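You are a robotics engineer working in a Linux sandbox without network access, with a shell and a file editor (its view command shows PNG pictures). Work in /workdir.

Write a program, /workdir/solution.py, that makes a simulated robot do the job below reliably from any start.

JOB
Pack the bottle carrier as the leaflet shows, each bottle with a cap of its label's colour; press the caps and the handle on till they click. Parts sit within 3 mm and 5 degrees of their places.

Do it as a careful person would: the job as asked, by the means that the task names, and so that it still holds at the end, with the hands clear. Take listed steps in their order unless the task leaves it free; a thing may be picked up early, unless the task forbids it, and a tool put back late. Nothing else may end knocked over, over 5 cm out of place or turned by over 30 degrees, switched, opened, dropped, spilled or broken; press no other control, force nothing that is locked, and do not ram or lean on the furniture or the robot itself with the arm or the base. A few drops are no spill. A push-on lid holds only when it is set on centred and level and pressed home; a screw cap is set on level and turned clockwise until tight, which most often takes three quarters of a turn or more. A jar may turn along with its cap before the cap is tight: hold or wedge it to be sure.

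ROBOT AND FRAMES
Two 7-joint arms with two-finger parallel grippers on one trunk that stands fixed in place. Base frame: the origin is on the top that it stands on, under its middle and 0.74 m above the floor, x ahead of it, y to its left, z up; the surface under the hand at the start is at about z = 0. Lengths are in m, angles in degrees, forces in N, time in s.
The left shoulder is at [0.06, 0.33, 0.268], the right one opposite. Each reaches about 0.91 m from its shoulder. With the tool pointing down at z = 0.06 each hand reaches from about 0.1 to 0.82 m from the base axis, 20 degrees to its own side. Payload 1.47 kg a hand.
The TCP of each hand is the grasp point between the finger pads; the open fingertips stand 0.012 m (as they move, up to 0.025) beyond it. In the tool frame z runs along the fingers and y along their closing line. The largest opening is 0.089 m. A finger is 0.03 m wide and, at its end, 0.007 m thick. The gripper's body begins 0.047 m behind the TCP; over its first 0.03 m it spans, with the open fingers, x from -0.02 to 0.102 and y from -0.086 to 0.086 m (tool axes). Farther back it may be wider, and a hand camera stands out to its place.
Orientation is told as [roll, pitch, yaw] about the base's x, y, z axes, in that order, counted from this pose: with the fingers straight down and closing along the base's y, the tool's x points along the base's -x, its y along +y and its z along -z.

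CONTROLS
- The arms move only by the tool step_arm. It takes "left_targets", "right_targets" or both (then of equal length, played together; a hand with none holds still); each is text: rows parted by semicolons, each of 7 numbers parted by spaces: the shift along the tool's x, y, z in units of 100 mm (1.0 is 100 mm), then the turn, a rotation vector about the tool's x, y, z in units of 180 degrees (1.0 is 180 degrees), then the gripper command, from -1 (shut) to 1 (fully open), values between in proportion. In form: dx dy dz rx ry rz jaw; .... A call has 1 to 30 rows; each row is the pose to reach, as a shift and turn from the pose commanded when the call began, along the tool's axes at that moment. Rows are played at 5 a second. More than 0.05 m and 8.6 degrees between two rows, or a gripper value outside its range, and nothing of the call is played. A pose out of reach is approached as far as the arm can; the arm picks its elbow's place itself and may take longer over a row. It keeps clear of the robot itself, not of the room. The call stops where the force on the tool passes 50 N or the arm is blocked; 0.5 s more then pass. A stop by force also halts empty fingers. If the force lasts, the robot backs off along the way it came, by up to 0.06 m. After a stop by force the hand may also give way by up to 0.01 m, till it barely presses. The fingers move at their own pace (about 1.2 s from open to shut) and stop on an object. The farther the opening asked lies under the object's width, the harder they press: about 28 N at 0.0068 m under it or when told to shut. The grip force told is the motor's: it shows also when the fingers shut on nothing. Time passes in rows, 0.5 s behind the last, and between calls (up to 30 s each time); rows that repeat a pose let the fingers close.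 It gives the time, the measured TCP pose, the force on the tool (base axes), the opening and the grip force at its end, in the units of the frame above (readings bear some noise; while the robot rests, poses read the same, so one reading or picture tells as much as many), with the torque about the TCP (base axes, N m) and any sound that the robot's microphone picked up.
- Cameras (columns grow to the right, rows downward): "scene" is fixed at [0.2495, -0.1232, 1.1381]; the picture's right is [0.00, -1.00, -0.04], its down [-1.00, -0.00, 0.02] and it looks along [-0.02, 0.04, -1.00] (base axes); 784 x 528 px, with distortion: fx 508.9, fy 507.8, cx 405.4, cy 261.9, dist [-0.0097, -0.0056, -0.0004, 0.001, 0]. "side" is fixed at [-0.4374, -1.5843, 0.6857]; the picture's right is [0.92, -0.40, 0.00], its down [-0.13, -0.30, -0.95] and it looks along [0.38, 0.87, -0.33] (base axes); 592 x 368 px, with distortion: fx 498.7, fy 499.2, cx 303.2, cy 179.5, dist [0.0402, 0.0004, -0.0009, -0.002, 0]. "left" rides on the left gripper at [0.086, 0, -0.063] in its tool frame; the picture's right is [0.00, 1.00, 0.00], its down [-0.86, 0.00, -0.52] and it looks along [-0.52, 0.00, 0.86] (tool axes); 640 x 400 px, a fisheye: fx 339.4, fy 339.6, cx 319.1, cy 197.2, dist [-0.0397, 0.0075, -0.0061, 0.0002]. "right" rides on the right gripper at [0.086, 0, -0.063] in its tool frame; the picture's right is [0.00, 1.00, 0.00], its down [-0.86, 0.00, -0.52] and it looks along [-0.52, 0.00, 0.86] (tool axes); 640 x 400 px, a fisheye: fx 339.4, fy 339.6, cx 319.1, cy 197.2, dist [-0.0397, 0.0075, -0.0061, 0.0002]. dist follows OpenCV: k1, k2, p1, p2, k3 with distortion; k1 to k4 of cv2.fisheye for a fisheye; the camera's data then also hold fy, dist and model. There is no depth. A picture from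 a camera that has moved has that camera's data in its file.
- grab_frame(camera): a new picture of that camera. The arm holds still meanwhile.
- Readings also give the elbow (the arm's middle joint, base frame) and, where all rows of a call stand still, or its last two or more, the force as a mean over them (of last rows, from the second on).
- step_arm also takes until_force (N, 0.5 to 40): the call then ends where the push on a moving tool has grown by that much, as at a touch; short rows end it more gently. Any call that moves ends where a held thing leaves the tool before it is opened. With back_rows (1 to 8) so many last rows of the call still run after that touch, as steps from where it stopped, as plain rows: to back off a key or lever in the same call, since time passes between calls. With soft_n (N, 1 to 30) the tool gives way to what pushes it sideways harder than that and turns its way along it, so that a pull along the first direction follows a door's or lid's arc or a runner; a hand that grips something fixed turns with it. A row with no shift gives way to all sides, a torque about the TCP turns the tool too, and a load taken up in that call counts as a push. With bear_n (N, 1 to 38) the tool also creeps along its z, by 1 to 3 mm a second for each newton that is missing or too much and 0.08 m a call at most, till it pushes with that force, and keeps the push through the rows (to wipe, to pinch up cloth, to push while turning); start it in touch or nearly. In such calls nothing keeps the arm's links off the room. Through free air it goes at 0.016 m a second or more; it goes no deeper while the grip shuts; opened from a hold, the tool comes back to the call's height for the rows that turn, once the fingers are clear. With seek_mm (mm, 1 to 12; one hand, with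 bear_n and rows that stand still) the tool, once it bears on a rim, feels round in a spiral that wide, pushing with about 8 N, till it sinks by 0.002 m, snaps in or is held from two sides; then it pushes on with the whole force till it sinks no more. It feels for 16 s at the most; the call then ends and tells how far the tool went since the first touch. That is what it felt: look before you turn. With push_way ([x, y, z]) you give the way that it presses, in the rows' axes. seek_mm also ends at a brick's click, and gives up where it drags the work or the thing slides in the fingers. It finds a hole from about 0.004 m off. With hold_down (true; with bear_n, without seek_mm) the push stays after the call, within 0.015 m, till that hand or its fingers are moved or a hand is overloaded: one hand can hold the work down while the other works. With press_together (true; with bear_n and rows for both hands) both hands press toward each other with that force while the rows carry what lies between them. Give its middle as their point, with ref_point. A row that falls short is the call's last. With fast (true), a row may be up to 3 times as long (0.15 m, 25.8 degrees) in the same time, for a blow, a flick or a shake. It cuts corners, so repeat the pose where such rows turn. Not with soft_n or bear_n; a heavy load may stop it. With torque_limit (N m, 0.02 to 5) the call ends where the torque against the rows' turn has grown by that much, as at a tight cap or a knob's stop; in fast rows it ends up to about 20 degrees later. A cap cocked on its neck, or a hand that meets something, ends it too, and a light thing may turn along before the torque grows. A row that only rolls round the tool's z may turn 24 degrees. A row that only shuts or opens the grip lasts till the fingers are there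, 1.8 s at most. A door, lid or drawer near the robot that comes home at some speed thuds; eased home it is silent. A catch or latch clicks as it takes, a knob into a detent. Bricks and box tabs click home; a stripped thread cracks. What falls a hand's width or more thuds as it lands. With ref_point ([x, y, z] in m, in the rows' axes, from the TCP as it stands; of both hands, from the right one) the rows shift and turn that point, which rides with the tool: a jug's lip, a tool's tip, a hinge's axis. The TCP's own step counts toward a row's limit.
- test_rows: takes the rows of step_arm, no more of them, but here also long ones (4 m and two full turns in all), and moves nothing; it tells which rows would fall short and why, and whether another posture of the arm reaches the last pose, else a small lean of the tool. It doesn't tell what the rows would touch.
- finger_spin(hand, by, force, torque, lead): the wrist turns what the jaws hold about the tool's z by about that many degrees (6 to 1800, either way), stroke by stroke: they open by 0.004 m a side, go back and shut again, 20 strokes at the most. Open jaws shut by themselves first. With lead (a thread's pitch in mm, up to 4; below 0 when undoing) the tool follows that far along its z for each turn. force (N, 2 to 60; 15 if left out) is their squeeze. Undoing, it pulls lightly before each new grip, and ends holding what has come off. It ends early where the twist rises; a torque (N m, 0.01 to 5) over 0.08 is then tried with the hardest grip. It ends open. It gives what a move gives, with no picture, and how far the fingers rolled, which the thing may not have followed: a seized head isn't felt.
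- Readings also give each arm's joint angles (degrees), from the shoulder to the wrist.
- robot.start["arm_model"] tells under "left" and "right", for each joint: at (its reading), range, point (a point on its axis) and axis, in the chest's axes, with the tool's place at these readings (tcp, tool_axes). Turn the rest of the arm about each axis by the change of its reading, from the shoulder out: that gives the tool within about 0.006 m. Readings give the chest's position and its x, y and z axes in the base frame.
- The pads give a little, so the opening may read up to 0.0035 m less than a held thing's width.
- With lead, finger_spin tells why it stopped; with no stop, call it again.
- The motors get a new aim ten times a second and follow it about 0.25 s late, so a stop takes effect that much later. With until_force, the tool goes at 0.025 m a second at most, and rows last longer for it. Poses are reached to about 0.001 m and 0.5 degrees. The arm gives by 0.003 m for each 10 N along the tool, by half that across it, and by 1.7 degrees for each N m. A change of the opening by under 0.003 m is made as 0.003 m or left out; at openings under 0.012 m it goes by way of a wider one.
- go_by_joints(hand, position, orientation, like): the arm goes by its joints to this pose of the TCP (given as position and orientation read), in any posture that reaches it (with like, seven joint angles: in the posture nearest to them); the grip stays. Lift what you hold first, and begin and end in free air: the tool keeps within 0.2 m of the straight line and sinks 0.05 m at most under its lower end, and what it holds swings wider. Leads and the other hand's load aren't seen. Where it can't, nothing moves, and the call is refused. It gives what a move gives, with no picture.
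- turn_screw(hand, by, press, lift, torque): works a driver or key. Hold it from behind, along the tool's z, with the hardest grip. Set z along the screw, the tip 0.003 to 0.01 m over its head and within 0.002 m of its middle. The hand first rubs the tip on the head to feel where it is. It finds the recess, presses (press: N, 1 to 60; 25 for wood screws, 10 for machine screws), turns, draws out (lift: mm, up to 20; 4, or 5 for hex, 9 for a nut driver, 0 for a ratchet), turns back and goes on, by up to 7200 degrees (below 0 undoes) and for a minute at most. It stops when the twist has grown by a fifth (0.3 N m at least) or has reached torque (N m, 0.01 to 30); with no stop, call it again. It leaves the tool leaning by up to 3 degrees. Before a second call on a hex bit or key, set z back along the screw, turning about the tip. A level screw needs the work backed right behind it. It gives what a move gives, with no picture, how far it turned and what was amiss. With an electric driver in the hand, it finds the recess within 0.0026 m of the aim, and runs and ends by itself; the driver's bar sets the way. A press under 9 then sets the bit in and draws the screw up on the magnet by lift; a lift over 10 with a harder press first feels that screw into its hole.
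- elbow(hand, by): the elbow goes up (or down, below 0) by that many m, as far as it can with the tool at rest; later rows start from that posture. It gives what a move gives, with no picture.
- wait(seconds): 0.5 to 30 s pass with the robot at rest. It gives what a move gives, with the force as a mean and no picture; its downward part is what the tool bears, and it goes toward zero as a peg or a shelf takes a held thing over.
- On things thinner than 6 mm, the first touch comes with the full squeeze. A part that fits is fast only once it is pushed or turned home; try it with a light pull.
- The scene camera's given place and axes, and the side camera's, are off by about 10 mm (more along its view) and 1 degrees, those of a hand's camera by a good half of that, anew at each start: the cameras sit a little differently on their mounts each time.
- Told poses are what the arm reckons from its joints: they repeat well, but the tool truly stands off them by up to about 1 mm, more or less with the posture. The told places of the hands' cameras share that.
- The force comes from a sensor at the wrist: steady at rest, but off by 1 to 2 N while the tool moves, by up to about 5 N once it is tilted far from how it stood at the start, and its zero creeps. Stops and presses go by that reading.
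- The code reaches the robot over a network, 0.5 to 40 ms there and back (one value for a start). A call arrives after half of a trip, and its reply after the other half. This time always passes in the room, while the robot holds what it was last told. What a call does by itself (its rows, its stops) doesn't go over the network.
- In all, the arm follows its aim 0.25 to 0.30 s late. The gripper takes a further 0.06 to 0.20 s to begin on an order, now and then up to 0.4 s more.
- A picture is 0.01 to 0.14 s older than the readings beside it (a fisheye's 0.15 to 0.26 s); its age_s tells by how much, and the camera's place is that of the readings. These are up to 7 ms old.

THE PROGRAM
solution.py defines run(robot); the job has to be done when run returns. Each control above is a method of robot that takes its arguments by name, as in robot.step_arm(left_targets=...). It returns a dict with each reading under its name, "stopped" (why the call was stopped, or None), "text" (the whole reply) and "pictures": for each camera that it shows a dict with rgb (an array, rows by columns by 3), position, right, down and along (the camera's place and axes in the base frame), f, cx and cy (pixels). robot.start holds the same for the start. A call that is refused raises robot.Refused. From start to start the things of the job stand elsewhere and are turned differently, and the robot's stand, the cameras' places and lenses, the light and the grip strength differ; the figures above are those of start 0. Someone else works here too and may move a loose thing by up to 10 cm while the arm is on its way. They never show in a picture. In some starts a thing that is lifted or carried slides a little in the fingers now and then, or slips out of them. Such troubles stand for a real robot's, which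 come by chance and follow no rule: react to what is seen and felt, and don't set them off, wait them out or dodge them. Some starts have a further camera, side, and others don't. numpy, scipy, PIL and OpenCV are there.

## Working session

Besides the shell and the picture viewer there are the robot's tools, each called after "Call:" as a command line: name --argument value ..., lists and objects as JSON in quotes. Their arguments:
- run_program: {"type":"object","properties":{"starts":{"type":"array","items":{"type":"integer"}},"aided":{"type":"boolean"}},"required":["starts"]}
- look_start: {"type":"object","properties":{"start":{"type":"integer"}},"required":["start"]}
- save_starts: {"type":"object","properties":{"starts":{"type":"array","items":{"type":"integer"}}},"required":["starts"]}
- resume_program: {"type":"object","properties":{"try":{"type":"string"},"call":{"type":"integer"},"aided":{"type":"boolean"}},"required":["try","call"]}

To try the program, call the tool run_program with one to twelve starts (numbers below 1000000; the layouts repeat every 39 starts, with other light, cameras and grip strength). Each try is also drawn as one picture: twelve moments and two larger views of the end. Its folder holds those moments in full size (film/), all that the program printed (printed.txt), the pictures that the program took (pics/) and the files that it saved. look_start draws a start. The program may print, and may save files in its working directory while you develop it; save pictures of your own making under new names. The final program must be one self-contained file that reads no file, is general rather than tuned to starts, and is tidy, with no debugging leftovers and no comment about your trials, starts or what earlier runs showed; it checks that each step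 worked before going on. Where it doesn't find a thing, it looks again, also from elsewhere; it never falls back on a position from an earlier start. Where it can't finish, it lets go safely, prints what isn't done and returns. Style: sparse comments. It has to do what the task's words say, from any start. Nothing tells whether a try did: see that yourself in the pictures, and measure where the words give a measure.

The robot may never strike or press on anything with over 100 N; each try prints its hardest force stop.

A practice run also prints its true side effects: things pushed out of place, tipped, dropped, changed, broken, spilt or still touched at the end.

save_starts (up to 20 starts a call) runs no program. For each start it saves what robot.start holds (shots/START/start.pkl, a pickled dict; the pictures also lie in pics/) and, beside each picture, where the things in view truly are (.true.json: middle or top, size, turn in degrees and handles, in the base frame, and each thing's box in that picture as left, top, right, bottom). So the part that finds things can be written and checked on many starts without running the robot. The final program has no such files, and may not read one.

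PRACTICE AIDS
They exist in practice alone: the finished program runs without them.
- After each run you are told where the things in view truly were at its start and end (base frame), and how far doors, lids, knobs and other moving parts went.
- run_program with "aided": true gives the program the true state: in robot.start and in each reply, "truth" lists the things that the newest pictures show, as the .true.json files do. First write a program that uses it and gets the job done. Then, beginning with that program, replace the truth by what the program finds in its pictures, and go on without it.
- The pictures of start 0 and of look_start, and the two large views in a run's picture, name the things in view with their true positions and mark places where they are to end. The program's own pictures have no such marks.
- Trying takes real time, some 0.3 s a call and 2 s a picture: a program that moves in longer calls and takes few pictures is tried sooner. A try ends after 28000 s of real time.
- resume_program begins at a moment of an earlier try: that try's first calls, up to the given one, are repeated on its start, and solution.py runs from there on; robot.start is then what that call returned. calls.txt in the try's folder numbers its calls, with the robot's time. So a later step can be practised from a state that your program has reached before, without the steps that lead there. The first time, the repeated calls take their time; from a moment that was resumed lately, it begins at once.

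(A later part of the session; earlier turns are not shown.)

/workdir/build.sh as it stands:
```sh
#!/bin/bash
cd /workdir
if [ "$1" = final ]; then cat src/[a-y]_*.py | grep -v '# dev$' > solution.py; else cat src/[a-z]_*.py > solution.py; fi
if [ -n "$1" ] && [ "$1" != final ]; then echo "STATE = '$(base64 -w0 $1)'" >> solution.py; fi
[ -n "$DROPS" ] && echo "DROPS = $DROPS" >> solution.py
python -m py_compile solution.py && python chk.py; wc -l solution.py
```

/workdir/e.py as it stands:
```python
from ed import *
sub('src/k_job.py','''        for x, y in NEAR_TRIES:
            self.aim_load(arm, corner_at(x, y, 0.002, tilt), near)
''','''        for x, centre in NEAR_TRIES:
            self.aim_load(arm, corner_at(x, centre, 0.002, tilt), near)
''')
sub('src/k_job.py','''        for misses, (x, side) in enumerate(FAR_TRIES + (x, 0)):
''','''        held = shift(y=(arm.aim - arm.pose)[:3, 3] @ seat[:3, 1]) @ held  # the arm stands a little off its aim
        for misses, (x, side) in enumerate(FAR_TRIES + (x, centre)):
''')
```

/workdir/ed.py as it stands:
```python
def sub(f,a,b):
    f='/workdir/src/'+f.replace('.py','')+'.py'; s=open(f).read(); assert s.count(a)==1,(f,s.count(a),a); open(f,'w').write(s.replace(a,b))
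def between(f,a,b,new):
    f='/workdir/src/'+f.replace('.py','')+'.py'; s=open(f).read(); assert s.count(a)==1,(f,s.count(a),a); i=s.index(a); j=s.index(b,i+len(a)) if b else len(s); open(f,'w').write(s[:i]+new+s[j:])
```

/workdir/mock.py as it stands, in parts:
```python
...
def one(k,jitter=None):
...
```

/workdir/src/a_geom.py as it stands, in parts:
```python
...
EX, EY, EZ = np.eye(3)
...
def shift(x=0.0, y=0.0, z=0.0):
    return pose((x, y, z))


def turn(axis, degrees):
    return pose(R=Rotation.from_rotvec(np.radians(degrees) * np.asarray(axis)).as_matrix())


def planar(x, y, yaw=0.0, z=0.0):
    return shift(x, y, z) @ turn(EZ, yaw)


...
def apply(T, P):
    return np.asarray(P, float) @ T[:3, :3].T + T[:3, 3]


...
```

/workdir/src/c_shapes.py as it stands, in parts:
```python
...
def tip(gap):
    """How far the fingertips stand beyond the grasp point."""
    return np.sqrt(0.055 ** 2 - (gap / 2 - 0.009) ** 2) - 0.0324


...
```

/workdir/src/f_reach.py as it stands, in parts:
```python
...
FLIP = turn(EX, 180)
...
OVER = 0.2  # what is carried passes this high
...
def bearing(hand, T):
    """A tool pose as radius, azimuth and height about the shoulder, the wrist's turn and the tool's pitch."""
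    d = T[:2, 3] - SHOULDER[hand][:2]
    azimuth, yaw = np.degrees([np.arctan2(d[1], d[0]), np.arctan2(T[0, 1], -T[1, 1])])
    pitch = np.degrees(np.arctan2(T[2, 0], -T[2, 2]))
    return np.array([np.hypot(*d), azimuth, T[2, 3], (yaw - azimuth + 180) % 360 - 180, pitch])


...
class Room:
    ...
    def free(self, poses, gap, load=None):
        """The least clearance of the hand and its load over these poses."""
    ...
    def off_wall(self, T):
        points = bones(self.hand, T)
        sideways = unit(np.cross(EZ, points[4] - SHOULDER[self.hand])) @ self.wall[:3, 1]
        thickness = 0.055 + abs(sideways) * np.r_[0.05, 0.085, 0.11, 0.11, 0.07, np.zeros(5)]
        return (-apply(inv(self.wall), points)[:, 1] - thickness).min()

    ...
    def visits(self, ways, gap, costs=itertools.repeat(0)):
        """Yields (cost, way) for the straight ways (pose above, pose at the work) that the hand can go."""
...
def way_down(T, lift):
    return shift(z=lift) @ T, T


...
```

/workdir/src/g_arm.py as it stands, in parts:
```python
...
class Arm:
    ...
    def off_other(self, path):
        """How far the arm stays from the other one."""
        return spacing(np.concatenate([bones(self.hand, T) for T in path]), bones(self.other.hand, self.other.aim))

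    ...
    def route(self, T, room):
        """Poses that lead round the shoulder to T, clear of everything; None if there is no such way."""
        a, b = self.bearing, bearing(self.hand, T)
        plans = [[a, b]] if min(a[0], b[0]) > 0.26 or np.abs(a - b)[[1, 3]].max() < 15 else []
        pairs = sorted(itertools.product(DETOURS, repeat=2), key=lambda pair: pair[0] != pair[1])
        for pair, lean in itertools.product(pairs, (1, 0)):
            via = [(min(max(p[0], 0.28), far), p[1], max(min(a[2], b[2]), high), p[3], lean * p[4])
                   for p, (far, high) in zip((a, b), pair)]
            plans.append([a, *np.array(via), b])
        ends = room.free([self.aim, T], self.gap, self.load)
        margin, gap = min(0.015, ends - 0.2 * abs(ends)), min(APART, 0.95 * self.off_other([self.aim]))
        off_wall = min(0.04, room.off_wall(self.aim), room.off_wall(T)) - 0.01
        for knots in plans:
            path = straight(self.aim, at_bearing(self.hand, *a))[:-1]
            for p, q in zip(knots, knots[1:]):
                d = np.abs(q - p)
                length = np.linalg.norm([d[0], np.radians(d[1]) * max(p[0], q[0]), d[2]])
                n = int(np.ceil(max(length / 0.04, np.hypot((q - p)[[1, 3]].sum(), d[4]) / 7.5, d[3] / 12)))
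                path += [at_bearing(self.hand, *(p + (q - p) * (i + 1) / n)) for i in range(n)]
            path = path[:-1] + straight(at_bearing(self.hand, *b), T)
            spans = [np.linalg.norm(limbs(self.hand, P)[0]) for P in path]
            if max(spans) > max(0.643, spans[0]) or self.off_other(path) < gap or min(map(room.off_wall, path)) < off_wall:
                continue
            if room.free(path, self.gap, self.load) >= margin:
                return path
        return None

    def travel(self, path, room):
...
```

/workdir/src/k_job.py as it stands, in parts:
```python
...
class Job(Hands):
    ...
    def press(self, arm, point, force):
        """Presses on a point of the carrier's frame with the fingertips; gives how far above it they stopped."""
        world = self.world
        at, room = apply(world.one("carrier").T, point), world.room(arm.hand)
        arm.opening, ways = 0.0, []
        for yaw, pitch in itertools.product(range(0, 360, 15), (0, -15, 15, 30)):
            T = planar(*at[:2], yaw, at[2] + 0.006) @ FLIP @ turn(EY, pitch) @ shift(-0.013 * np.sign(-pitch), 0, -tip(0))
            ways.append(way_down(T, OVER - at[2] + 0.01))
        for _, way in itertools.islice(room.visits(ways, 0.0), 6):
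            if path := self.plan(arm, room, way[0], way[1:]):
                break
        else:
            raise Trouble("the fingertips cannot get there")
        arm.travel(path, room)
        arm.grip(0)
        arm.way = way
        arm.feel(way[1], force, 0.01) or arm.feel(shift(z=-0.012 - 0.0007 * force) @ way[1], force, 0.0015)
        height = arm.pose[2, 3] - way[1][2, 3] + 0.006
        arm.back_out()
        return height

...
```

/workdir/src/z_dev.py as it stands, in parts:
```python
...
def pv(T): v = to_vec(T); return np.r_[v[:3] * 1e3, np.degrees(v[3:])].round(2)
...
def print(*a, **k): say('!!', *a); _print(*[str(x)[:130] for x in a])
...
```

```bash
cd /workdir && cat src/h_world.py src/i_survey.py
```

```text
# ---------------------------------------------------------------- what is where

class World:
    def __init__(self):
        self.things = []
        self.packed = []
        self.slots = list(RACK)
        self.wall = shift(y=9)
        self.upset = False  # whether anything has fallen
        self.due = {("carrier", None): 1, ("rack", None): 1, ("long", None): 1, ("short", None): 2,
                    **{(kind, colour): 2 for kind in ("bottle", "cap") for colour in COLOURS}, ("handle", None): 1}

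    def all(self, kind, colour=None):
        return [t for t in self.things if (t.kind, t.colour) == (kind, colour)]

    def one(self, kind):
        if not self.all(kind):
            raise Trouble(f"the {kind} is not to be seen")
        return self.all(kind)[0]

    def model(self, kind, colour):
        thing = Thing(kind, colour, parts=rack_shape(self.slots) if kind == "rack" else None)
        thing.packed = self.packed if kind == "carrier" else []
        return thing

    def dividers(self):
        return [Thing(kind, T=rack.T @ shift(0, y, FLOOR)) for rack in self.all("rack") for kind, y in self.slots]

    def supply(self, kind, colour=None):
        return self.all(kind, colour) + [t for t in self.dividers() if t.kind == kind]

    def around(self, shot, load=None, but=None):
        """Everything that may hide a thing in this picture."""
        hand = [fingers_in(shot)] + ([load] if load else []) if shot.hand else []
        return hand + [part for t in self.things if t is not but for part in [t] + t.contents]

    def beside(self, thing):
        """Every single part but that one."""
        things = [part for t in self.things if t.kind != "rack" for part in [t] + t.contents] + self.dividers()
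        things += [Thing("rack", T=rack.T, parts=rack_shape()) for rack in self.all("rack")]
        return [t for t in things if not thing or t.kind != thing.kind or apart(t.T, thing.T)[0] > 0.015]

    def room(self, hand, but=None):
        return Room(hand, self.beside(but), self.wall)

    def source_of(self, part):
        """The known thing that a part is, or the rack that it stands in."""
        if part.kind in HALF and abs(part.T[2, 3] - FLOOR) < 0.002:
            return next(iter(self.all("rack")), None)
        return min(self.all(part.kind, part.colour), key=lambda t: apart(t.T, part.T)[0], default=None)

    def lift(self, part):
        source = self.source_of(part)
        self.due[part.kind, part.colour] -= 1
        if source.kind == "rack":
            self.set_slot(min(self.slots, key=lambda slot: abs(slot[1] - (inv(source.T) @ part.T)[1, 3])), False)
        else:
            self.forget(source)

    def leave(self, part, T=None):
        """Notes that a part is out of the hand again: set down at T, or fallen."""
        self.due[part.kind, part.colour] += 1
        self.upset = True
        if T is not None:
            self.things.append(Thing(part.kind, part.colour, T))

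    def follow(self, shot, thing, load=None):
        """Brings a known thing's place up to date; tells whether it is there."""
        others, trial = self.around(shot, load, thing), thing.at(thing.T)
        twins = [t for t in others if t.kind == thing.kind]
        found = [trial] if settle(shot, trial, others) > 0.2 and not overlaps(trial, twins) else []
        sure = (thing.kind == "carrier" or (thing.kind in HALF and thing.tipped < 2)
                or (thing.colour and not self.upset and trial.merit > 0.35))
        seen, _, match = sight_of(shot, trial, others)
        plain = seen > 0.9 and from_above(shot, trial.middle)
        if (plain and not (found and sure)) or (not found and match < 0.7):  # long edges also fit where a thing is off along them
            trial.merit += 0.05
            near = thing.middle, np.ptp(thing.cloud, axis=0).max() / 2 + 0.05
            found += find(shot, thing, others, near, 1, self.upset, 0.22)
        if found:
            self.put(thing, max(found, key=lambda t: t.merit).T)
        return bool(found)

    @staticmethod
    def put(thing, T):
        if thing.kind == "carrier":
            T = min(copies("carrier", T), key=lambda C: apart(C, thing.T)[1])
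        thing.place.T = T

    def see(self, shot, load=None):
        """Follows the things in plain view, forgets those that are gone, and looks for those that are missing."""
        eye, confirmed = shot.camera[:3, 3], []
        if self.upset and shot.hand:
            self.see_slots(shot, load)
        for thing in list(self.things):
            seen, bare, _ = sight_of(shot, thing, self.around(shot, load, thing))
            if thing.kind == "leaflet" or not shot.hand or seen < 0.35 or np.linalg.norm(thing.T[:3, 3] - eye) > 0.6:
                continue
            if self.follow(shot, thing, load):
                confirmed.append(thing)
            elif bare > 0.65 and seen > 0.6:
                self.forget(thing)
        self.see_leaflet(shot, load)
        near = eye, 0.62 if shot.hand else np.inf
        for (kind, colour), due in self.due.items():
            missing = due - len(self.all(kind, colour)) - sum(slot[0] == kind for slot in self.slots)
            if missing > 0:
                found = find(shot, self.model(kind, colour), self.around(shot, load), near, missing, self.upset)
                confirmed += [self.add(thing) for thing in found]
        return confirmed

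    def see_slots(self, shot, load):
        """Tells from their overhanging ends which dividers stand in the rack."""
        for rack, slot in itertools.product(self.all("rack"), RACK):
            ends = [(s * x, slot[1], 0.062) for s in (-1, 1) for x in np.linspace(0.02, HALF[slot[0]] - 0.004, 12)]
            X = apply(rack.seen_from(shot), ends)
            rest = Thing("rack", T=rack.T, parts=rack_shape([other for other in RACK if other != slot]))
            X = X[shot.inside(shot.pixel(X)) & ~in_the_way(shot, self.around(shot, load, rack) + [rest], 9 * X)]
            if len(X) > 7 and np.linalg.norm(X[0]) < 0.45:
                self.set_slot(slot, sample(shot.looks["wood"], shot.pixel(X)).mean() > 0.3)

    def set_slot(self, slot, filled):
        if filled != (slot in self.slots):
            self.slots = [other for other in self.slots if other != slot] + [slot] * bool(filled)
            self.things = [self.model("rack", None).at(t.T) if t.kind == "rack" else t for t in self.things]

    def see_leaflet(self, shot, load):
        """Keeps the best sighting of the leaflet, which also tells where the wall behind it is."""
        known = next(iter(self.all("leaflet")), None)
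        if known and known.merit > 0.38:
            return
        for leaflet in find(shot, Thing("leaflet"), self.around(shot, load, known), (0, np.inf)):
            wall = leaflet.T @ inv(LEAN) @ shift(y=0.22)
            ahead = -apply(inv(wall), list(SHOULDER.values()))[:, 1].max()
            leaflet.merit = leaflet.merit if shot.hand else min(leaflet.merit, 0.37)
            if ahead > 0.05 and (not known or leaflet.merit > known.merit):
                self.things = [t for t in self.things if t is not known] + [leaflet]
                self.wall = wall @ shift(y=max(0, 0.16 - ahead))

    def add(self, thing):
        if thing.kind == "carrier" and self.packed:
            T, thing = thing.T, self.last_carrier
            self.put(thing, T)
        self.things.append(thing)
        return thing

    def forget(self, thing):
        if thing in self.things:
            self.things.remove(thing)
        if thing.kind == "carrier":
            self.last_carrier = thing


# ---------------------------------------------------------------- looking round

IDLE = ((0.4, 0.36, 0), (0.3, 0.57, 0), (0.2, 0.6, -25))  # radius, height and pitch of an idle hand


def seat_camera(shot):
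    """Finds how a hand's camera sits from the outline of the fingers."""
    tried = []
    for offset in [side + z * EZ for z in (0, 0.014, -0.012) for side in [0 * EZ, *0.007 * circle(6)]]:
        shot.mount.T = shift(*offset)
        tried.append((fit([(shot, fingers_in(shot), [])], [shot.mount], (20, 10, 5, 2.5))[0][0], shot.mount.T))
        if tried[-1][0] > 0.75:
            break
    shot.mount.T = max(tried, key=lambda t: t[0])[1]


def viewpoints(point, height):
    """Tool poses from whose camera, at that height, the point is in plain view; each with its pitch."""
    for yaw, pitch in itertools.product(range(0, 360, 20), (0, 20, 35)):
        R = (turn(EZ, yaw) @ FLIP @ turn(EY, pitch))[:3, :3]
        ray = R @ (-0.34, 0, 0.94)
        yield pose(point + ray * (height - point[2]) / ray[2] - R @ LENS[:3, 3], R), pitch


def colour_order(shot, leaflet, others):
    """The colours of the leaflet's view from above, left to right; None unless they are plain to see."""
    sheet = leaflet.at(leaflet.T)
    if settle(shot, sheet, others) < 0.2:
        return None
    spots = np.array([[(x, y, 0) + 0.005 * d for y in (0.026, 0.07) for d in circle(4)] for x in (0.077, 0.107, 0.137)])
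    uv = shot.project(apply(sheet.T, spots))
    votes = np.array([(sample(shot.looks[colour], uv) * shot.inside(uv)).mean(1) for colour in COLOURS])
    order = tuple(COLOURS[i] for i in votes.argmax(0))
    return order if len(set(order)) == 3 and votes.max(0).min() > 0.7 else None


class Survey:
    """The two arms and what they know of the table."""

    def __init__(self, robot):
        self.robot, self.world = robot, World()
        self.arms = {hand: Arm(robot, hand) for hand in HANDS}
        self.arms["left"].other, self.arms["right"].other = self.arms["right"], self.arms["left"]
        self.order = None
        self.checked = []

    def look(self, arm):
        shot = arm.look()
        self.checked += self.world.see(shot, arm.load)
        for leaflet in self.world.all("leaflet"):
            self.order = self.order or colour_order(shot, leaflet, [fingers_in(shot)])
        return shot

    def look_from_above(self):
        picture = self.arms["left"].call("grab_frame", camera="scene")["pictures"]["scene"]
        self.overview = Shot(picture, Guess(np.eye(4), (0,) * 6))
        self.world.see(self.overview)

    def park(self, arm, work=()):
        """Takes an arm aside, well away from these poses of the other one."""
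        busy = np.concatenate([bones(arm.other.hand, T) for T in (arm.other.aim, *work)])
        if arm.parked and spacing(bones(arm.hand, arm.aim), busy) > 0.3:
            return
        arm.back_out()
        room, side, spots = self.world.room(arm.hand), np.sign(SHOULDER[arm.hand][1]), []
        arm.untwist(room)
        for (r, z, pitch), azimuth in itertools.product(IDLE, range(-90, 120, 20)):
            T = at_bearing(arm.hand, r, side * azimuth, z, 0, arm.bearing[4] if arm.load else pitch)
            space, off_wall = spacing(bones(arm.hand, T), busy), room.off_wall(T)
            if space > APART + 0.02 and off_wall > 0:
                spots.append((abs(azimuth - 70) / 200 + 4 * z + 3 * (ramp(space, 0.35, 0.1) + ramp(off_wall, 0.08, -0.04)), T))
        for _, T in cheapest(spots, lambda T: 0 if room.free([T], arm.gap, arm.load) > 0.02 else np.inf):
            if apart(T, arm.aim)[0] < 0.01:
                break
            if (path := arm.route(T, room)) and arm.can_play(path):
                arm.travel(path, room)
                break
        else:
            return
        arm.parked = True

    def plan(self, arm, room, T, beyond=()):
        """A route to T from which the arm can go on to the poses beyond, with the other one out of the way; or None."""
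        self.park(arm.other, [T, *beyond])
        arm.untwist(room)
        path = arm.route(T, room)
        return path if path and arm.can_play(path + [*beyond]) else None

    def view(self, point, height, hands=HANDS, wrist=None):
        """Takes a hand's camera to where it sees the point; gives the picture, or None."""
        rooms = {hand: self.world.room(hand) for hand in hands}
        options = [(rooms[hand].strain(T) + pitch / 25 + 0.5 * self.arms[hand].parked
                    + (0 if wrist is None else abs(bearing(hand, T)[3] - wrist) / 15), (self.arms[hand], T))
                   for hand in hands for T, pitch in viewpoints(point, height)]
        clear = cheapest(options, lambda o: 0 if rooms[o[0].hand].free([o[1]], o[0].gap, o[0].load) > 0.02 else np.inf)
        for _, (arm, T) in itertools.islice(clear, 4):
            if path := self.plan(arm, rooms[arm.hand], T):
                arm.travel(path, rooms[arm.hand])
                return self.look(arm)
        return None

    def calibrate(self, arm):
        """Refines how the camera sits, from pictures of the carrier and the fingers taken from several sides."""
        shots = []
        for wrist, height, opening in 2 * ((-100, 0.36, 0.0888), (-30, 0.29, 0.0888), (40, 0.36, 0.03), (110, 0.29, 0.06)):
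            carrier, arm.opening = self.need("carrier")[0], opening
            before, self.checked = carrier.T, [t for t in self.checked if t is not carrier]
            shot = self.view(apply(carrier.T, (0, 0, 0.05)), height, [arm.hand], wrist)
            if apart(carrier.T, before)[0] > 0.015:
                shots = []
            if shot and carrier in self.checked:
                shots.append(shot)
            if len(shots) == 4:
                break
        if len(shots) > 1:
            views = [(shot, carrier, self.world.around(shot, but=carrier)) for shot in shots]
            views += [(shot, fingers_in(shot), []) for shot in shots]
            free = [arm.mount, resting(carrier, up=0.0007)]
            fit(views, free, (12, 7, 4))
            fit(views, free + [shot.error for shot in shots], (3, 2.5))
            carrier.place.T = planar(*carrier.T[:2, 3], yaw_of(carrier.T))

    def search(self, kind, colour, count):
        """Looks all over the table till so many things of a kind are known."""
        def short():
            return len(self.world.supply(kind, colour)) < count

        if short():
            for arm in self.arms.values():
                self.park(arm)
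            self.look_from_above()
        for r, azimuth, hand in itertools.product((0.3, 0.62), (-45, 10, 65, -100), HANDS):
            if short():
                self.view(at_bearing(hand, r, azimuth * np.sign(SHOULDER[hand][1]), 0)[:3, 3], 0.42, [hand])

    def need(self, kind, colour=None):
        self.search(kind, colour, 1)
        if not self.world.supply(kind, colour):
            raise Trouble(f"no {Thing(kind, colour)} was found")
        return self.world.supply(kind, colour)

    def prepare(self):
        for arm in self.arms.values():
            seat_camera(arm.look())
            self.look(arm)
        self.look_from_above()
        for arm in self.arms.values():
            self.park(arm)
        self.look_from_above()
        self.need("leaflet")
        for arm in self.arms.values():
            self.calibrate(arm)
            for thing in list(self.world.things):
                nearest = min(HANDS, key=lambda hand: bearing(hand, thing.T)[0])
                if nearest == arm.hand and thing not in self.checked and thing.kind != "leaflet":
                    self.view(thing.T[:3, 3], 0.42)
        leaflet = self.world.one("leaflet")
        if not self.order:
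            self.view(apply(leaflet.T, (0.1, 0.05, 0)), 0.4)
        carrier = self.need("carrier")[0]
        carrier.place.T = max(copies("carrier", carrier.T), key=lambda T: T[:3, 0] @ leaflet.T[:3, 0])
```

```bash
cd /workdir && sed -i "s#src/k_job.py#k_job#" e.py && python e.py && grep -n "def shift" -A2 src/a_geom.py && ./build.sh | tail -1 && (OMP_NUM_THREADS=1 timeout 500 python mock.py 0 33 2>&1 | tail -4 | cut -c1-200); cat src/z_dev.py | head -120
```

```text
36:def shift(x=0.0, y=0.0, z=0.0):
37-    return pose((x, y, z))
38-
2212 solution.py
 0 ok rows 2582 wall 0.038 apart 0.17 47s r30 r0 r0 r0 r0 l0 l-20 l0 l0 r0 r-10 r-20 r-30 r0 r-30 r0
33 FAIL long divider: the fingertips cannot get there rows 382 wall -0.014 apart 0.25 14s l30


# ---- development only
import pickle, time, traceback, os
np.set_printoptions(suppress=True, precision=2, linewidth=220)
DEV = dict(n=0, t=0, job=None, pics=0, cpu=time.process_time())
def pv(T): v = to_vec(T); return np.r_[v[:3] * 1e3, np.degrees(v[3:])].round(2)
_print = print
def say(*a): _print(f"[{DEV['n']} t{DEV['t']:.0f} p{DEV['pics']}]", *a, file=open('log.txt', 'a'), flush=True)
def print(*a, **k): say('!!', *a); _print(*[str(x)[:130] for x in a])
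_call = Arm.call
def call(self, control, **k):
    r = _call(self, control, **k); DEV['n'] += 1; DEV['t'] = r.get('time', DEV['t'])
    if r.get('heard'): say('   heard', r['heard'])
    if control == 'test_rows' and 'short' in r['text']: say('   test_rows', r['text'][:150])
    if control == 'go_by_joints': say('   UNTWIST', self.hand, self.joints, r[self.hand + '_joint angles'], r['stopped'])
    if control == 'elbow': say('   elbow', self.hand, k['by'], r[self.hand + '_elbow'])
    if control == 'grab_frame': DEV['pics'] += 1; DEV['pic'] = r['pictures'][k['camera']]
    return r
Arm.call = call
_look = Arm.look
def look(self):
    s = _look(self); j = DEV['job']; s.n = DEV['pics']; w = j.world
    ok, jpg = cv2.imencode('.png', DEV['pic']['rgb'][..., ::-1])
    pickle.dump(dict(pic={**DEV['pic'], 'rgb': None}, png=jpg, hand=self.hand, tool=s.base, gap=s.gap, upset=w.upset, mount=self.mount.T, slots=list(w.slots), due=dict(w.due),
                     things=[(t.kind, t.colour, t.T) for t in w.things], packed=[(t.kind, t.colour, t.T) for t in w.packed],
                     load=self.load and (self.load.kind, self.load.colour, self.load.T)), open(f"s{s.n:03d}.pkl", 'wb'))
    return s
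Arm.look = look
def wrap(cls, name, show):
    f = getattr(cls, name) if cls else globals()[name]
    def g(*a, **k):
        r = f(*a, **k); m = show(r, *a)
        if m: say(name, *m)
        return r
    setattr(cls, name, g) if cls else globals().__setitem__(name, g)
def brief(t): return f"{(t.colour or '')[:1]}{t.kind[:3]}{'^' * t.tipped}({t.T[0,3]*1e3:.0f},{t.T[1,3]*1e3:.0f})"
_see = World.see
def see(self, shot, load=None):
    old = {id(t): (t, t.T) for t in self.things}; r = _see(self, shot, load)
    m = ['+' + brief(t) for t in self.things if id(t) not in old] + ['-' + brief(t) for t, _ in old.values() if t not in self.things]
    m += ['~' + brief(t) + '%.0f' % (1e3 * apart(t.T, T)[0]) for t, T in old.values() if apart(t.T, T)[0] > 0.008]
    if m: say('see', shot.hand, *m)
    return r
World.see = see
wrap(Survey, 'calibrate', lambda r, s, arm: (arm.hand, pv(arm.mount.T), pv(s.world.one('carrier').T)))
wrap(Survey, 'prepare', lambda r, s: (s.order, *[brief(t) for t in s.world.things]))
wrap(Hands, 'go_over', lambda r, s, step: ('=====', str(step), r[0].hand, brief(r[1]), 'direct' if r[3] else 'INDIRECT', bearing(r[0].hand, r[0].way[1])))
wrap(Hands, 'set_down', lambda r, s, arm: (brief(s.world.things[-1]), arm.bearing))
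wrap(Hands, 'check_load', lambda r, s, arm, shot: r is not None and (round(r, 2), pv(arm.load.T @ FLIP), arm.gap))
wrap(Job, 'go_to_seat', lambda r, s, arm, step: (bearing(arm.hand, arm.aim),))
wrap(None, 'measure', lambda r, shot, thing, *a: (str(thing), pv(inv(thing.T) @ r)))
def note(self, what, x, arm, seat=None, point=None, free=None):
    if seat is None: return say('  ', what, round(x * 1e3, 1))
    w = arm.wrench - (0 if free is None else free); R = seat[:3, :3]
    say('  ', what, round(x * 1e3, 1), 'at', (apply(inv(seat) @ arm.pose @ arm.load.T, point) - point) * 1e3, 'rot', pv(inv(seat) @ arm.pose @ arm.load.T)[3:], 'F', w[:3] @ R, 'M', w[3:] @ R)
Hands.note = note
wrap(Arm, 'grip', lambda r, s, o: (o, s.gap, s.reply[s.hand + '_finger_force']))
def plain(t): return t and (t.kind, t.colour, t.T, (getattr(t, 'width', 0), getattr(t, 'was', 0)))
def dump(j, i):
    w = j.world
    st = dict(upset=w.upset, fell_at=j.fell_at, order=j.order, slots=w.slots, wall=w.wall, due=w.due, things=[plain(t) for t in w.things], packed=[plain(t) for t in w.packed],
              arms={h: {**{k: v for k, v in vars(a).items() if k not in ('robot', 'mount', 'load', 'reply', 'shot', 'other')}, 'reply': {k: v for k, v in a.reply.items() if k not in ('pictures',)}, 'mount': a.mount.T, 'load': plain(a.load)} for h, a in j.arms.items()})
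    pickle.dump(st, open(f"state{DEV['n']}.pkl", 'wb'))
def restore(j, st):
    w = j.world; j.order = st['order']; w.slots = st['slots']; w.wall = st['wall']; w.due = st['due']; w.upset = st.get('upset', False); j.fell_at = st.get('fell_at')
    for k in HALF: w.due.setdefault((k, None), sum(s[0] == k for s in w.slots))
    w.packed += [Thing(k, c, T) for k, c, T, _ in st['packed']]; w.things = [w.model(k, c).at(T) for k, c, T, _ in st['things']]
    for t in w.things: t.merit = 1
    for h, a in j.arms.items():
        d = dict(st['arms'][h]); a.mount.T = d.pop('mount'); l = d.pop('load'); a.load = l and Thing(l[0], l[1], l[2], hand=h); vars(a).update(d)
        if 'wrist_sense' in d: a.sense = np.array([-1 if h == 'left' else 1] * 6 + [d['wrist_sense']])
        if l: a.load.width, a.load.was = l[3] if isinstance(l[3], tuple) else (GRIP[l[0]].width, 0)
    j.look_from_above()
    for a in j.arms.values(): a.look()
_pack = Job.try_step
def pack(self, step, *a):
    if a[0] == 0: DEV['n0'] = DEV['n']
    if len(self.world.packed) >= DROPS.get('until', 99) and a[0] == 0: raise Stuck('dev until')
    if DEV['n'] - DEV['n0'] > 330: raise Stuck('dev limit')
    dump(self, 0); say('pack', str(step)); return _pack(self, step, *a)
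Job.try_step = pack
STATE = None
_prepare = Survey.prepare
def prepare(self):
    if STATE is None: return _prepare(self)
    import base64; restore(self, pickle.loads(base64.b64decode(STATE)))
Survey.prepare = prepare
_init = Survey.__init__
def init(self, robot):
    if STATE is not None:
        import base64; st = pickle.loads(base64.b64decode(STATE))
        robot.start = {**st['arms']['left']['reply'], **robot.start, 'arm_model': {h: {'axis': [[0, 0, 1]] * 7} for h in HANDS}}
    _init(self, robot); DEV['job'] = self
Survey.__init__ = init
_run = run
def run(robot):
    try: _run(robot)
    except Exception as e: say(traceback.format_exc()); _print('CRASH', repr(e)[:150])
    say('end cpu', round(time.process_time() - DEV['cpu']))
_slot = World.set_slot
def set_slot(self, slot, filled):
    if filled != (slot in self.slots): say('slot', slot, filled)
    _slot(self, slot, filled)
World.set_slot = set_slot
DROPS = {}
_check = Hands.check_grip
def check_grip(arm):
    _check(arm)
    j = DEV['job']; key = len(j.world.packed)
    if DROPS.get(key):
        x, y, z, pitch = DROPS[key].pop(0)
        if x is None:
            arm.line(shift(z=z - arm.aim[2, 3]) @ arm.aim @ turn(EY, pitch)); arm.grip(0.03); arm.call('wait', seconds=2); arm.grip(0); say('DEV DROP'); _check(arm)
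        T = planar(x, y, 0, z) @ turn(EZ, bearing(arm.hand, shift(x, y))[1]) @ FLIP @ turn(EY, arm.bearing[4] + pitch)
        room = j.world.room(arm.hand); arm.travel(j.plan(arm, room, T), room); arm.grip(0.08); arm.call('wait', seconds=2); arm.grip(0); say('DEV DROP'); _check(arm)
Hands.check_grip = staticmethod(check_grip)
```

```bash
cd /workdir && cat mock.py | head -120; ls runs | grep -E "start(33|10|17)$"; tail -45 mock.out | cut -c1-70 | grep -E "^(33|10|17)"
```

```text
from dev import *
import dev, types
LAY=pickle.load(open('/workdir/lay.pkl','rb'))
class Refused(Exception): pass
def mock_job(k, verbose=False, jitter=None):
    st=pickle.load(open(f'/workdir/shots/{k}/start.pkl','rb'))
    rb=types.SimpleNamespace(start=st,Refused=Refused)
    j=Job(rb); w=j.world; j.order=COLOURS; j.stats=dict(rows=0,parks=0,wall=9,apart=9)
    for kind,c,T in LAY[k]:
        if jitter is not None and kind=='carrier': T=shift(*jitter)@T
        if kind=='short': continue
        if kind=='long':
            sh=[U for q,_,U in LAY[k] if q=='short'][0]; T=planar(*T[:2,3],yaw_of(T))
            if apply(inv(T),sh[:3,3])[1]>0: T=T@turn(EZ,180)
            kind,T='rack',T@shift(y=-0.04)
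        t=w.model(kind,c).at(T); t.merit=1; w.things.append(t)
        if kind=='leaflet':
            wall=T@inv(LEAN)@shift(y=0.22); ahead=-apply(inv(wall),list(SHOULDER.values()))[:,1].max(); w.wall=wall@shift(y=max(0,0.16-ahead))
    for a in j.arms.values(): a.shot=Shot(st['pictures'][a.hand],a.mount,a.hand,a.pose,a.gap); a.job=j; a.reply=dict(a.reply)
    return j
def play(self,path,**o):
    self.parked=False; j=self.job; j.stats['rows']+=len(path)+3; b=self.bearing[3]
    for T in path:
        n=bearing(self.hand,T)[3]; b=n+360*round((b-n)/360)
    j.stats['apart']=min(j.stats['apart'],self.off_other(path)); j.stats['wall']=min(j.stats['wall'],min(Room.off_wall(types.SimpleNamespace(hand=self.hand,wall=j.world.wall),T) for T in path))
    T=self.aim=path[-1]; r=self.reply; h=self.hand
    r[h+'_position']=T[:3,3]; r[h+'_orientation']=Rotation.from_matrix(T[:3,:3]@DOWN).as_euler('xyz',degrees=True)
    r[h+'_joint angles']=[0]*6+[b*self.sense[6]]; r[h+'_elbow']=bones(h,T)[1]; r[h+'_finger_gap']=self.opening or getattr(self,'want',None) or 0
    return False
Arm.play=play
Arm.call=lambda self,c,**k: dict(self.reply,text='')
def look(self): self.job.checked+=self.job.world.things; return self.preview(self.aim)
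Arm.look=look
Survey.look=lambda self,arm: arm.look()
def lfa(self): self.overview=Shot(self.robot.start['pictures']['scene'],Guess(np.eye(4),(0,)*6))
Survey.look_from_above=lfa
World.follow=lambda *a: True
dev.measure=lambda shot,thing,*a: thing.T
dev.sight_end=lambda *a: None
dev.seat_camera=lambda s: None
dev.fit=lambda *a: None
Hands.check_load=lambda *a: None
Job.slot_in=lambda self,arm,seat: arm.line(shift(z=LET_GO[arm.load.kind])@seat@inv(arm.load.T))
Job.push_in=lambda self,arm,seat,n: arm.line(seat@inv(arm.load.T))
Job.press_home=lambda self,arm,step: self.press(arm,apply(step.T,({'long': 0.012, 'short': 0.025}.get(step.kind, 0), 0, HEIGHT[step.kind])),8) is not None
_take=Job.take
def take(self,step):
    r,d=_take(self,step); self.log.append(f"{r.hand[0]}{bearing(r.hand,r.aim)[4]:.0f}"+'*'*(not d)); return r,d
Job.take=take
_go=Job.go_over
def go_over(self,step):
    r=_go(self,step); r[0].want=r[2].width; return r
Job.go_over=go_over
_lg=Job.let_go
def let_go(self,arm,*x):
    _lg(self,arm,*x)
    for a in self.arms.values(): a.want=None
Job.let_go=let_go
def one(k,jitter=None):
    j=mock_job(k,jitter=jitter); j.log=[]; t0=time.time(); msg='ok'
    try:
        j.prepare()
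        for step in steps_for(COLOURS):
            msg=str(step); j.try_step(step,0)
        for a in j.arms.values(): j.park(a)
        msg='ok'
    except Trouble as t: msg='FAIL '+msg+': '+str(t)
    return j,f"{k:2d} {msg} rows {j.stats['rows']} wall {j.stats['wall']:.3f} apart {j.stats['apart']:.2f} {time.time()-t0:.0f}s "+' '.join(j.log)
def two(k): return one(k)[1]
def from_state(run,n):
    st=pickle.load(open(rundir(run)+f'/state{n}.pkl','rb')); j=mock_job(int(run.split('.')[1])%39); w=j.world; j.log=[]
    w.slots,w.wall,w.due=st['slots'],st['wall'],st['due']; w.packed+=[Thing(k,c,T) for k,c,T,_ in st['packed']]; w.things=[w.model(k,c).at(T) for k,c,T,_ in st['things']]
    for h,a in j.arms.items():
        d=st['arms'][h]; a.reply=dict(d['reply']); a.aim,a.opening,a.parked=d['aim'],d['opening'],d['parked']
    j.look_from_above(); return j
if __name__=='__main__':
    from multiprocessing import Pool
    ks=[int(a) for a in sys.argv[1:]] or range(39)
    for r in Pool(2).imap(two,ks): print(r,flush=True)
022_start10
022_start17
026_start10
026_start17
026_start33
027_start17
028_start10
028_start17
028_start33
029_start10
10 ok rows 2661 wall 0.001 apart 0.18 26s l30 l20 l20 r0 r10 r0 r10 r0
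17 ok rows 2302 wall 0.018 apart 0.19 23s r30 r0 r0 r0 r-20 r0 r-20 r0
33 ok rows 2591 wall -0.024 apart 0.19 34s l10 l-10 l0 l-20 l-30 l-10 
```

```bash
cd /workdir && cat src/f_reach.py
```

```text
# ---------------------------------------------------------------- room for the arms

FLIP = turn(EX, 180)
SHOULDER = {"left": np.array([0.06, 0.33, 0.268]), "right": np.array([0.06, -0.33, 0.268])}
OVER = 0.2  # what is carried passes this high
APART = 0.17  # between the middles of the two arms
PITCHES = (0, -10, 10, -20, 20, -30, 30, 40, 50)
OPEN = 0.015  # how much wider than a part the fingers stand
Grip = collections.namedtuple("Grip", "along low width")  # low: how far down a part the fingertips go
GRIP = {"long": Grip([0.039], 0.038, 0.005), "short": Grip([0.025], 0.04, 0.005), "bottle": Grip([0], 0.1045, 0.019),
        "cap": Grip([0], 0.008, 0.024), "handle": Grip([0.028, 0.06, -0.06], 0.003, 0.024)}
# The tool's pose in the frame of the part: G when it is held, and approach before the fingers close and turn it into line.
Hold = collections.namedtuple("Hold", "cost G width approach")


def fixtures(hand):
    """The robot's mast and the feet of its arms, as that hand meets them."""
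    found = [Thing("mast", parts=[Rod(0.053, (0, 0.08), None), Box((-0.12, 0.072), both(0.031), (0.08, 0.1), None)]),
             Thing("pole", T=shift(z=0.1) @ turn(EY, -22), parts=[Rod(0.02, (0, 0.6), None)])]
    for side, p in SHOULDER.items():
        foot = [Rod(0.065, (0, 0.015), None), Rod(0.05, (0, 0.17), None), Box((-0.1, 0), both(0.03), (0, 0.05), None),
                Rod(0.055 if side == hand else 0.11, (0.17, 0.33), None)]
        found.append(Thing("foot", T=shift(*p[:2]), parts=foot))
    return found


@functools.lru_cache
def hand_shape(gap):
    """The room that a hand takes, with its way back along the tool."""
    end, half = tip(gap) + 0.0024, gap / 2
    spans = [(both(0.015), (s * half, s * (half + wide)), end - back)
             for s in (-1, 1) for wide, back in ((0.007, 0), (0.0135, 0.012))]
    spans += [(both(0.012), both(half + 0.025), end - 0.036), (both(0.008), both(half + 0.05), end - 0.046),
              (both(0.025), both(0.05), -0.044), (both(0.038), both(0.05), -0.075),
              ((-0.057, 0), both(0.017), -0.078), ((0.069, 0.108), both(0.018), -0.046),
              ((0, 0.1), both(0.018), -0.07), (both(0.045), both(0.05), -0.14)]
    return [Box(x, y, (z, -0.3), None) for x, y, z in spans]


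def holds_for(kind, tipped):
    """The ways to hold a part as it rests; a fallen one so that the hand can tip it back."""
    if not tipped:
        grip = GRIP[kind]
        for (rank, along), pitch in itertools.product(enumerate(grip.along), PITCHES):
            a = np.radians(pitch)
            up = grip.low + 0.008 * np.cos(a) + (0.008 if kind == "bottle" else 0.015) * abs(np.sin(a))
            G = shift(along, 0, up) @ FLIP @ turn(EY, pitch) @ shift(z=0.008 - tip(grip.width))
            yield Hold(abs(pitch) / 20 + 1.5 * rank, G, grip.width, G)
            if kind == "cap" and abs(pitch) < 35:
                high = shift(z=0.007) @ G
                for roll in both(20):
                    yield Hold(abs(pitch) / 20 + 2, high, grip.width, shift(z=0.021) @ turn(EX, roll) @ shift(z=-0.021) @ high)
        return
    rest = rests_of(kind)[tipped]
    foot = apply(rest.T, Thing(kind).cloud)[:, 0].min()
    for lean, side in itertools.product((30, 45, 60, 15, 0), (1, -1)):
        a = np.radians(lean)
        ends = shift(foot + rest.low_next + 0.015 * np.cos(a), 0, rest.low + 0.015 * np.sin(a))
        tool = ends @ turn(EZ, 90 - 90 * side) @ FLIP @ turn(EY, -side * lean) @ shift(z=-tip(rest.width))
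        upright = 90 - lean if side > 0 else lean - 90
        G = inv(rest.T) @ tool
        cost = lean / 60 + 3 * (not -35 < upright < 65)
        yield Hold(cost, G, rest.width, G)
        if kind in HALF and tipped == 2:
            other_end = inv(rest.T) @ turn(EZ, 180) @ tool
            yield Hold(cost, turn(EZ, 180) @ other_end, rest.width, other_end)


def copies(kind, T):
    """The poses in which a thing at T looks the same and has the same side up."""
    poses = [T @ turn(EZ, a) for a in range(0, 360, 15 if kind in ("bottle", "cap") else 180)]
    return [F for F in poses if F[2, :3] @ T[2, :3] > 0.99]


def bearing(hand, T):
    """A tool pose as radius, azimuth and height about the shoulder, the wrist's turn and the tool's pitch."""
    d = T[:2, 3] - SHOULDER[hand][:2]
    azimuth, yaw = np.degrees([np.arctan2(d[1], d[0]), np.arctan2(T[0, 1], -T[1, 1])])
    pitch = np.degrees(np.arctan2(T[2, 0], -T[2, 2]))
    return np.array([np.hypot(*d), azimuth, T[2, 3], (yaw - azimuth + 180) % 360 - 180, pitch])


def at_bearing(hand, r, azimuth, z, wrist=0.0, pitch=0.0):
    return shift(*SHOULDER[hand][:2]) @ turn(EZ, azimuth) @ planar(r, 0, wrist, z) @ FLIP @ turn(EY, pitch)


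def limbs(hand, T):
    """About where the wrist and the raised elbow are, from the shoulder."""
    behind = T[:3, 3] - 0.247 * T[:3, 2] - SHOULDER[hand]
    out = unit(behind * (1, 1, 0))
    wrist = behind - 0.076 * unit(out - T[:3, 2] * (out @ T[:3, 2]))
    d = np.linalg.norm(wrist)
    rise = np.arctan2(wrist[2], wrist @ out) + np.arccos(np.clip((d * d - 0.0346) / (0.5954 * d), -1, 1))
    return wrist, 0.298 * (np.cos(rise) * out + np.sin(rise) * EZ)


def bones(hand, T):
    """Points along an arm: five down to the wrist, then five on the hand."""
    wrist, elbow = limbs(hand, T)
    arm = SHOULDER[hand] + [elbow / 2, elbow, (2 * elbow + wrist) / 3, (elbow + 2 * wrist) / 3, wrist]
    return np.r_[arm, apply(T, [(0, 0, -0.24), (0, 0, -0.15), (0, 0, -0.06), (0, 0, 0.03), (0.1, 0, -0.06)])]


def spacing(A, B):
    return np.linalg.norm(A[:, None] - B, axis=-1).min()


def strain(hand, T):
    """How awkward a pose is for an arm: from 0, and infinite out of reach."""
    r, azimuth, _, wrist, _ = bearing(hand, T)
    span = np.linalg.norm(limbs(hand, T)[0])
    if not 0.108 < span < 0.643 or abs(wrist) > 165 or abs(azimuth) > 135 or r < 0.095:
        return np.inf
    return (0.5 * (wrist / 120) ** 2 + 4 * ramp(abs(wrist), 125, 165) + 1.5 * ramp(span, 0.18, 0.108)
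            + 1.5 * ramp(span, 0.59, 0.643) + ramp(abs(azimuth), 90, 135))


def cheapest(options, extra):
    """Yields (cost, option) from the cheapest on; extra gives a further cost that is slow to work out."""
    heap = [(cost, i, False, option) for i, (cost, option) in enumerate(options) if np.isfinite(cost)]
    heapq.heapify(heap)
    while heap:
        cost, i, whole, option = heapq.heappop(heap)
        if whole:
            yield cost, option
        elif np.isfinite(cost := cost + extra(option)):
            heapq.heappush(heap, (cost, i, True, option))


class Room:
    """What one arm has to keep clear of."""

    def __init__(self, hand, things, wall):
        self.hand, self.wall = hand, wall
        self.goods = np.concatenate([np.zeros((1, 3))] + [apply(t.T, t.cloud) for t in things])
        self.cloud = np.concatenate([self.goods] + [apply(t.T, t.cloud) for t in fixtures(hand)])

    def free(self, poses, gap, load=None):
        """The least clearance of the hand and its load over these poses."""
        lo, hi = np.min(poses, 0)[:3, 3], np.max(poses, 0)[:3, 3]
        cloud = self.cloud[((self.cloud > lo - (0.22, 0.22, 0.16)) & (self.cloud < hi + (0.22, 0.22, 0.4))).all(1)]
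        least, hand = 0.03, hand_shape(round(gap, 3))
        for T in poses:
            lowest = min(apply(T, box.mid)[2] - np.abs(T[2, :3]) @ box.half for box in hand)
            least = min(least, clearance(hand, T, cloud), lowest + 0.004)
            if load:
                least = min(least, clearance(load.parts, T @ load.T, cloud))
            if abs(T[2, 0]) > 0.7:
                forearm = bones(self.hand, T)[2:6]
                least = min(least, spacing(forearm, self.goods) - 0.07, forearm[:, 2].min() - 0.06)
        return least

    def off_wall(self, T):
        points = bones(self.hand, T)
        sideways = unit(np.cross(EZ, points[4] - SHOULDER[self.hand])) @ self.wall[:3, 1]
        thickness = 0.055 + abs(sideways) * np.r_[0.05, 0.085, 0.11, 0.11, 0.07, np.zeros(5)]
        return (-apply(inv(self.wall), points)[:, 1] - thickness).min()

    def strain(self, T):
        """Adds the nearness of the wall and of the other arm's shoulder."""
        off_wall = self.off_wall(T)
        off_shoulder = spacing(bones(self.hand, T)[:, :2], SHOULDER[self.hand][:2] * (1, -1))
        if off_wall < -0.035 or off_shoulder < 0.16:
            return np.inf
        return strain(self.hand, T) + 4 * ramp(off_wall, 0.04, -0.035) + 4 * ramp(off_shoulder, 0.26, 0.18)

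    def visits(self, ways, gap, costs=itertools.repeat(0)):
        """Yields (cost, way) for the straight ways (pose above, pose at the work) that the hand can go."""
        def risk(way):
            straight = np.allclose(unit(way[1][:3, 3] - way[0][:3, 3]), way[1][:3, 2], atol=0.02)
            room = self.free([blend(*way, s) for s in ((1,) if straight else (1, 0.85, 0.7, 0.5, 0.25, 0))], gap)
            return np.inf if room < 0.001 else 4 * ramp(room, 0.006, 0.001) + ramp(room, 0.02, 0.006)

        return cheapest([(cost + max(map(self.strain, way)), way) for way, cost in zip(ways, costs)], risk)


def way_down(T, lift):
    return shift(z=lift) @ T, T


def way_to_take(thing, G):
    """Straight down to a divider or a fallen part, else along the tool; from where the part is lifted clear."""
    T, lift = thing.T @ G, OVER - apply(thing.T, thing.cloud)[:, 2].min()
    return way_down(T, lift) if thing.tipped or thing.kind in HALF else (T @ shift(z=lift / T[2, 2]), T)
```

```bash
cd /workdir && cat > t53.py <<'E'
from mock import *
j,msg=one(33); print(msg)
arm=j.arms['left']; w=j.world
print('aim',arm.bearing.round(2),'other',j.arms['right'].bearing.round(2), j.arms['right'].parked,'carrier',pv(w.one('carrier').T))
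room=w.room('left'); print('off wall now',room.off_wall(arm.aim))
at=apply(w.one('carrier').T,(0.012,0,0.068)); ways=[]
for yaw, pitch in itertools.product(range(0, 360, 15), (0, -15, 15, 30)):
    T = planar(*at[:2], yaw, at[2] + 0.006) @ FLIP @ turn(EY, pitch) @ shift(-0.013 * np.sign(-pitch), 0, -tip(0))
    ways.append(way_down(T, OVER - at[2] + 0.01))
for c,way in itertools.islice(room.visits(ways,0.0),8):
    p=arm.route(way[0],room)
    print(round(c,2),bearing('left',way[0]).round(2),round(room.off_wall(way[0]),3),p is not None, round(arm.off_other(way),2), round(room.free([way[0]],arm.gap),3))
E
OMP_NUM_THREADS=1 python t53.py
```

```text
33 FAIL long divider: the fingertips cannot get there rows 382 wall -0.014 apart 0.25 12s l30
aim [   0.32   -1.83    0.26 -141.17   30.  ] other [  0.4  -70.     0.36   0.     0.  ] True carrier [405. 339.   0.   0.   0.  37.]
off wall now 0.04885610474061411
3.28 [  0.35   3.23   0.24 -33.23 -15.  ] 0.045 False 0.64 0.03
3.34 [  0.35   3.45   0.24 -48.45 -15.  ] 0.04 False 0.64 0.03
3.67 [  0.35   2.67   0.24 117.33  30.  ] 0.085 False 0.62 0.03
3.69 [ 0.35  2.67  0.24 87.33 30.  ] 0.038 False 0.61 0.03
3.77 [  0.35   3.62   0.24 -63.62 -15.  ] 0.032 False 0.64 0.03
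3.82 [  0.35   2.67   0.24 102.33  30.  ] 0.064 False 0.62 0.03
4.1 [  0.35   3.62   0.24 116.38  15.  ] 0.032 False 0.64 0.03
4.42 [  0.35   3.71   0.24 -78.71 -15.  ] 0.022 False 0.63 0.03
```

```bash
cd /workdir && cat > e.py <<'E'
from ed import *
sub('g_arm','''        off_wall = min(0.04, room.off_wall(self.aim), room.off_wall(T)) - 0.01
''','''        ample = min(0.04, room.off_wall(self.aim), room.off_wall(T)) - 0.01
        least, best = min(ample, 0), None
''')
sub('g_arm','''            if max(spans) > max(0.643, spans[0]) or self.off_other(path) < gap or min(map(room.off_wall, path)) < off_wall:
                continue
            if room.free(path, self.gap, self.load) >= margin:
                return path
        return None
''','''            if max(spans) > max(0.643, spans[0]) or self.off_other(path) < gap:
                continue
            if (off_wall := min(map(room.off_wall, path))) >= least and room.free(path, self.gap, self.load) >= margin:
                if off_wall >= ample:
                    return path
                least, best = off_wall + 0.005, path
        return best
''')
sub('k_job','''        for _, way in itertools.islice(room.visits(ways, 0.0), 6):''','''        turns = [abs(bearing(arm.hand, way[0])[3] - arm.bearing[3]) / 200 for way in ways]
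        for _, way in itertools.islice(room.visits(ways, 0.0, turns), 20):''')
E
python e.py && ./build.sh | tail -1 && (OMP_NUM_THREADS=1 timeout 570 python mock.py 33 10 17 0 2>&1 | tail -4 | cut -c1-200)
```

```text
2216 solution.py
33 ok rows 2643 wall -0.007 apart 0.19 42s l30 l-20 l0 l-20 l-30 l-10 l-20 l0 l-10 l-20 l-30 l-10 l-20 l0 l-10 r30
10 ok rows 2623 wall 0.001 apart 0.18 51s l30 l30 l30 r0 r10 r0 r10 r0 r10 r0 l20 l10 r20 r10 r10 r-0
17 ok rows 2285 wall 0.018 apart 0.19 29s r30 r0 r0 r0 r-20 r0 r-20 r0 r10 r0 r10 r0 r0 r0 r0 r0
 0 ok rows 2564 wall 0.038 apart 0.17 40s r30 r0 r0 r0 r0 l0 l-20 l0 l0 r0 r-10 r-20 r-30 r0 r-30 r0
```

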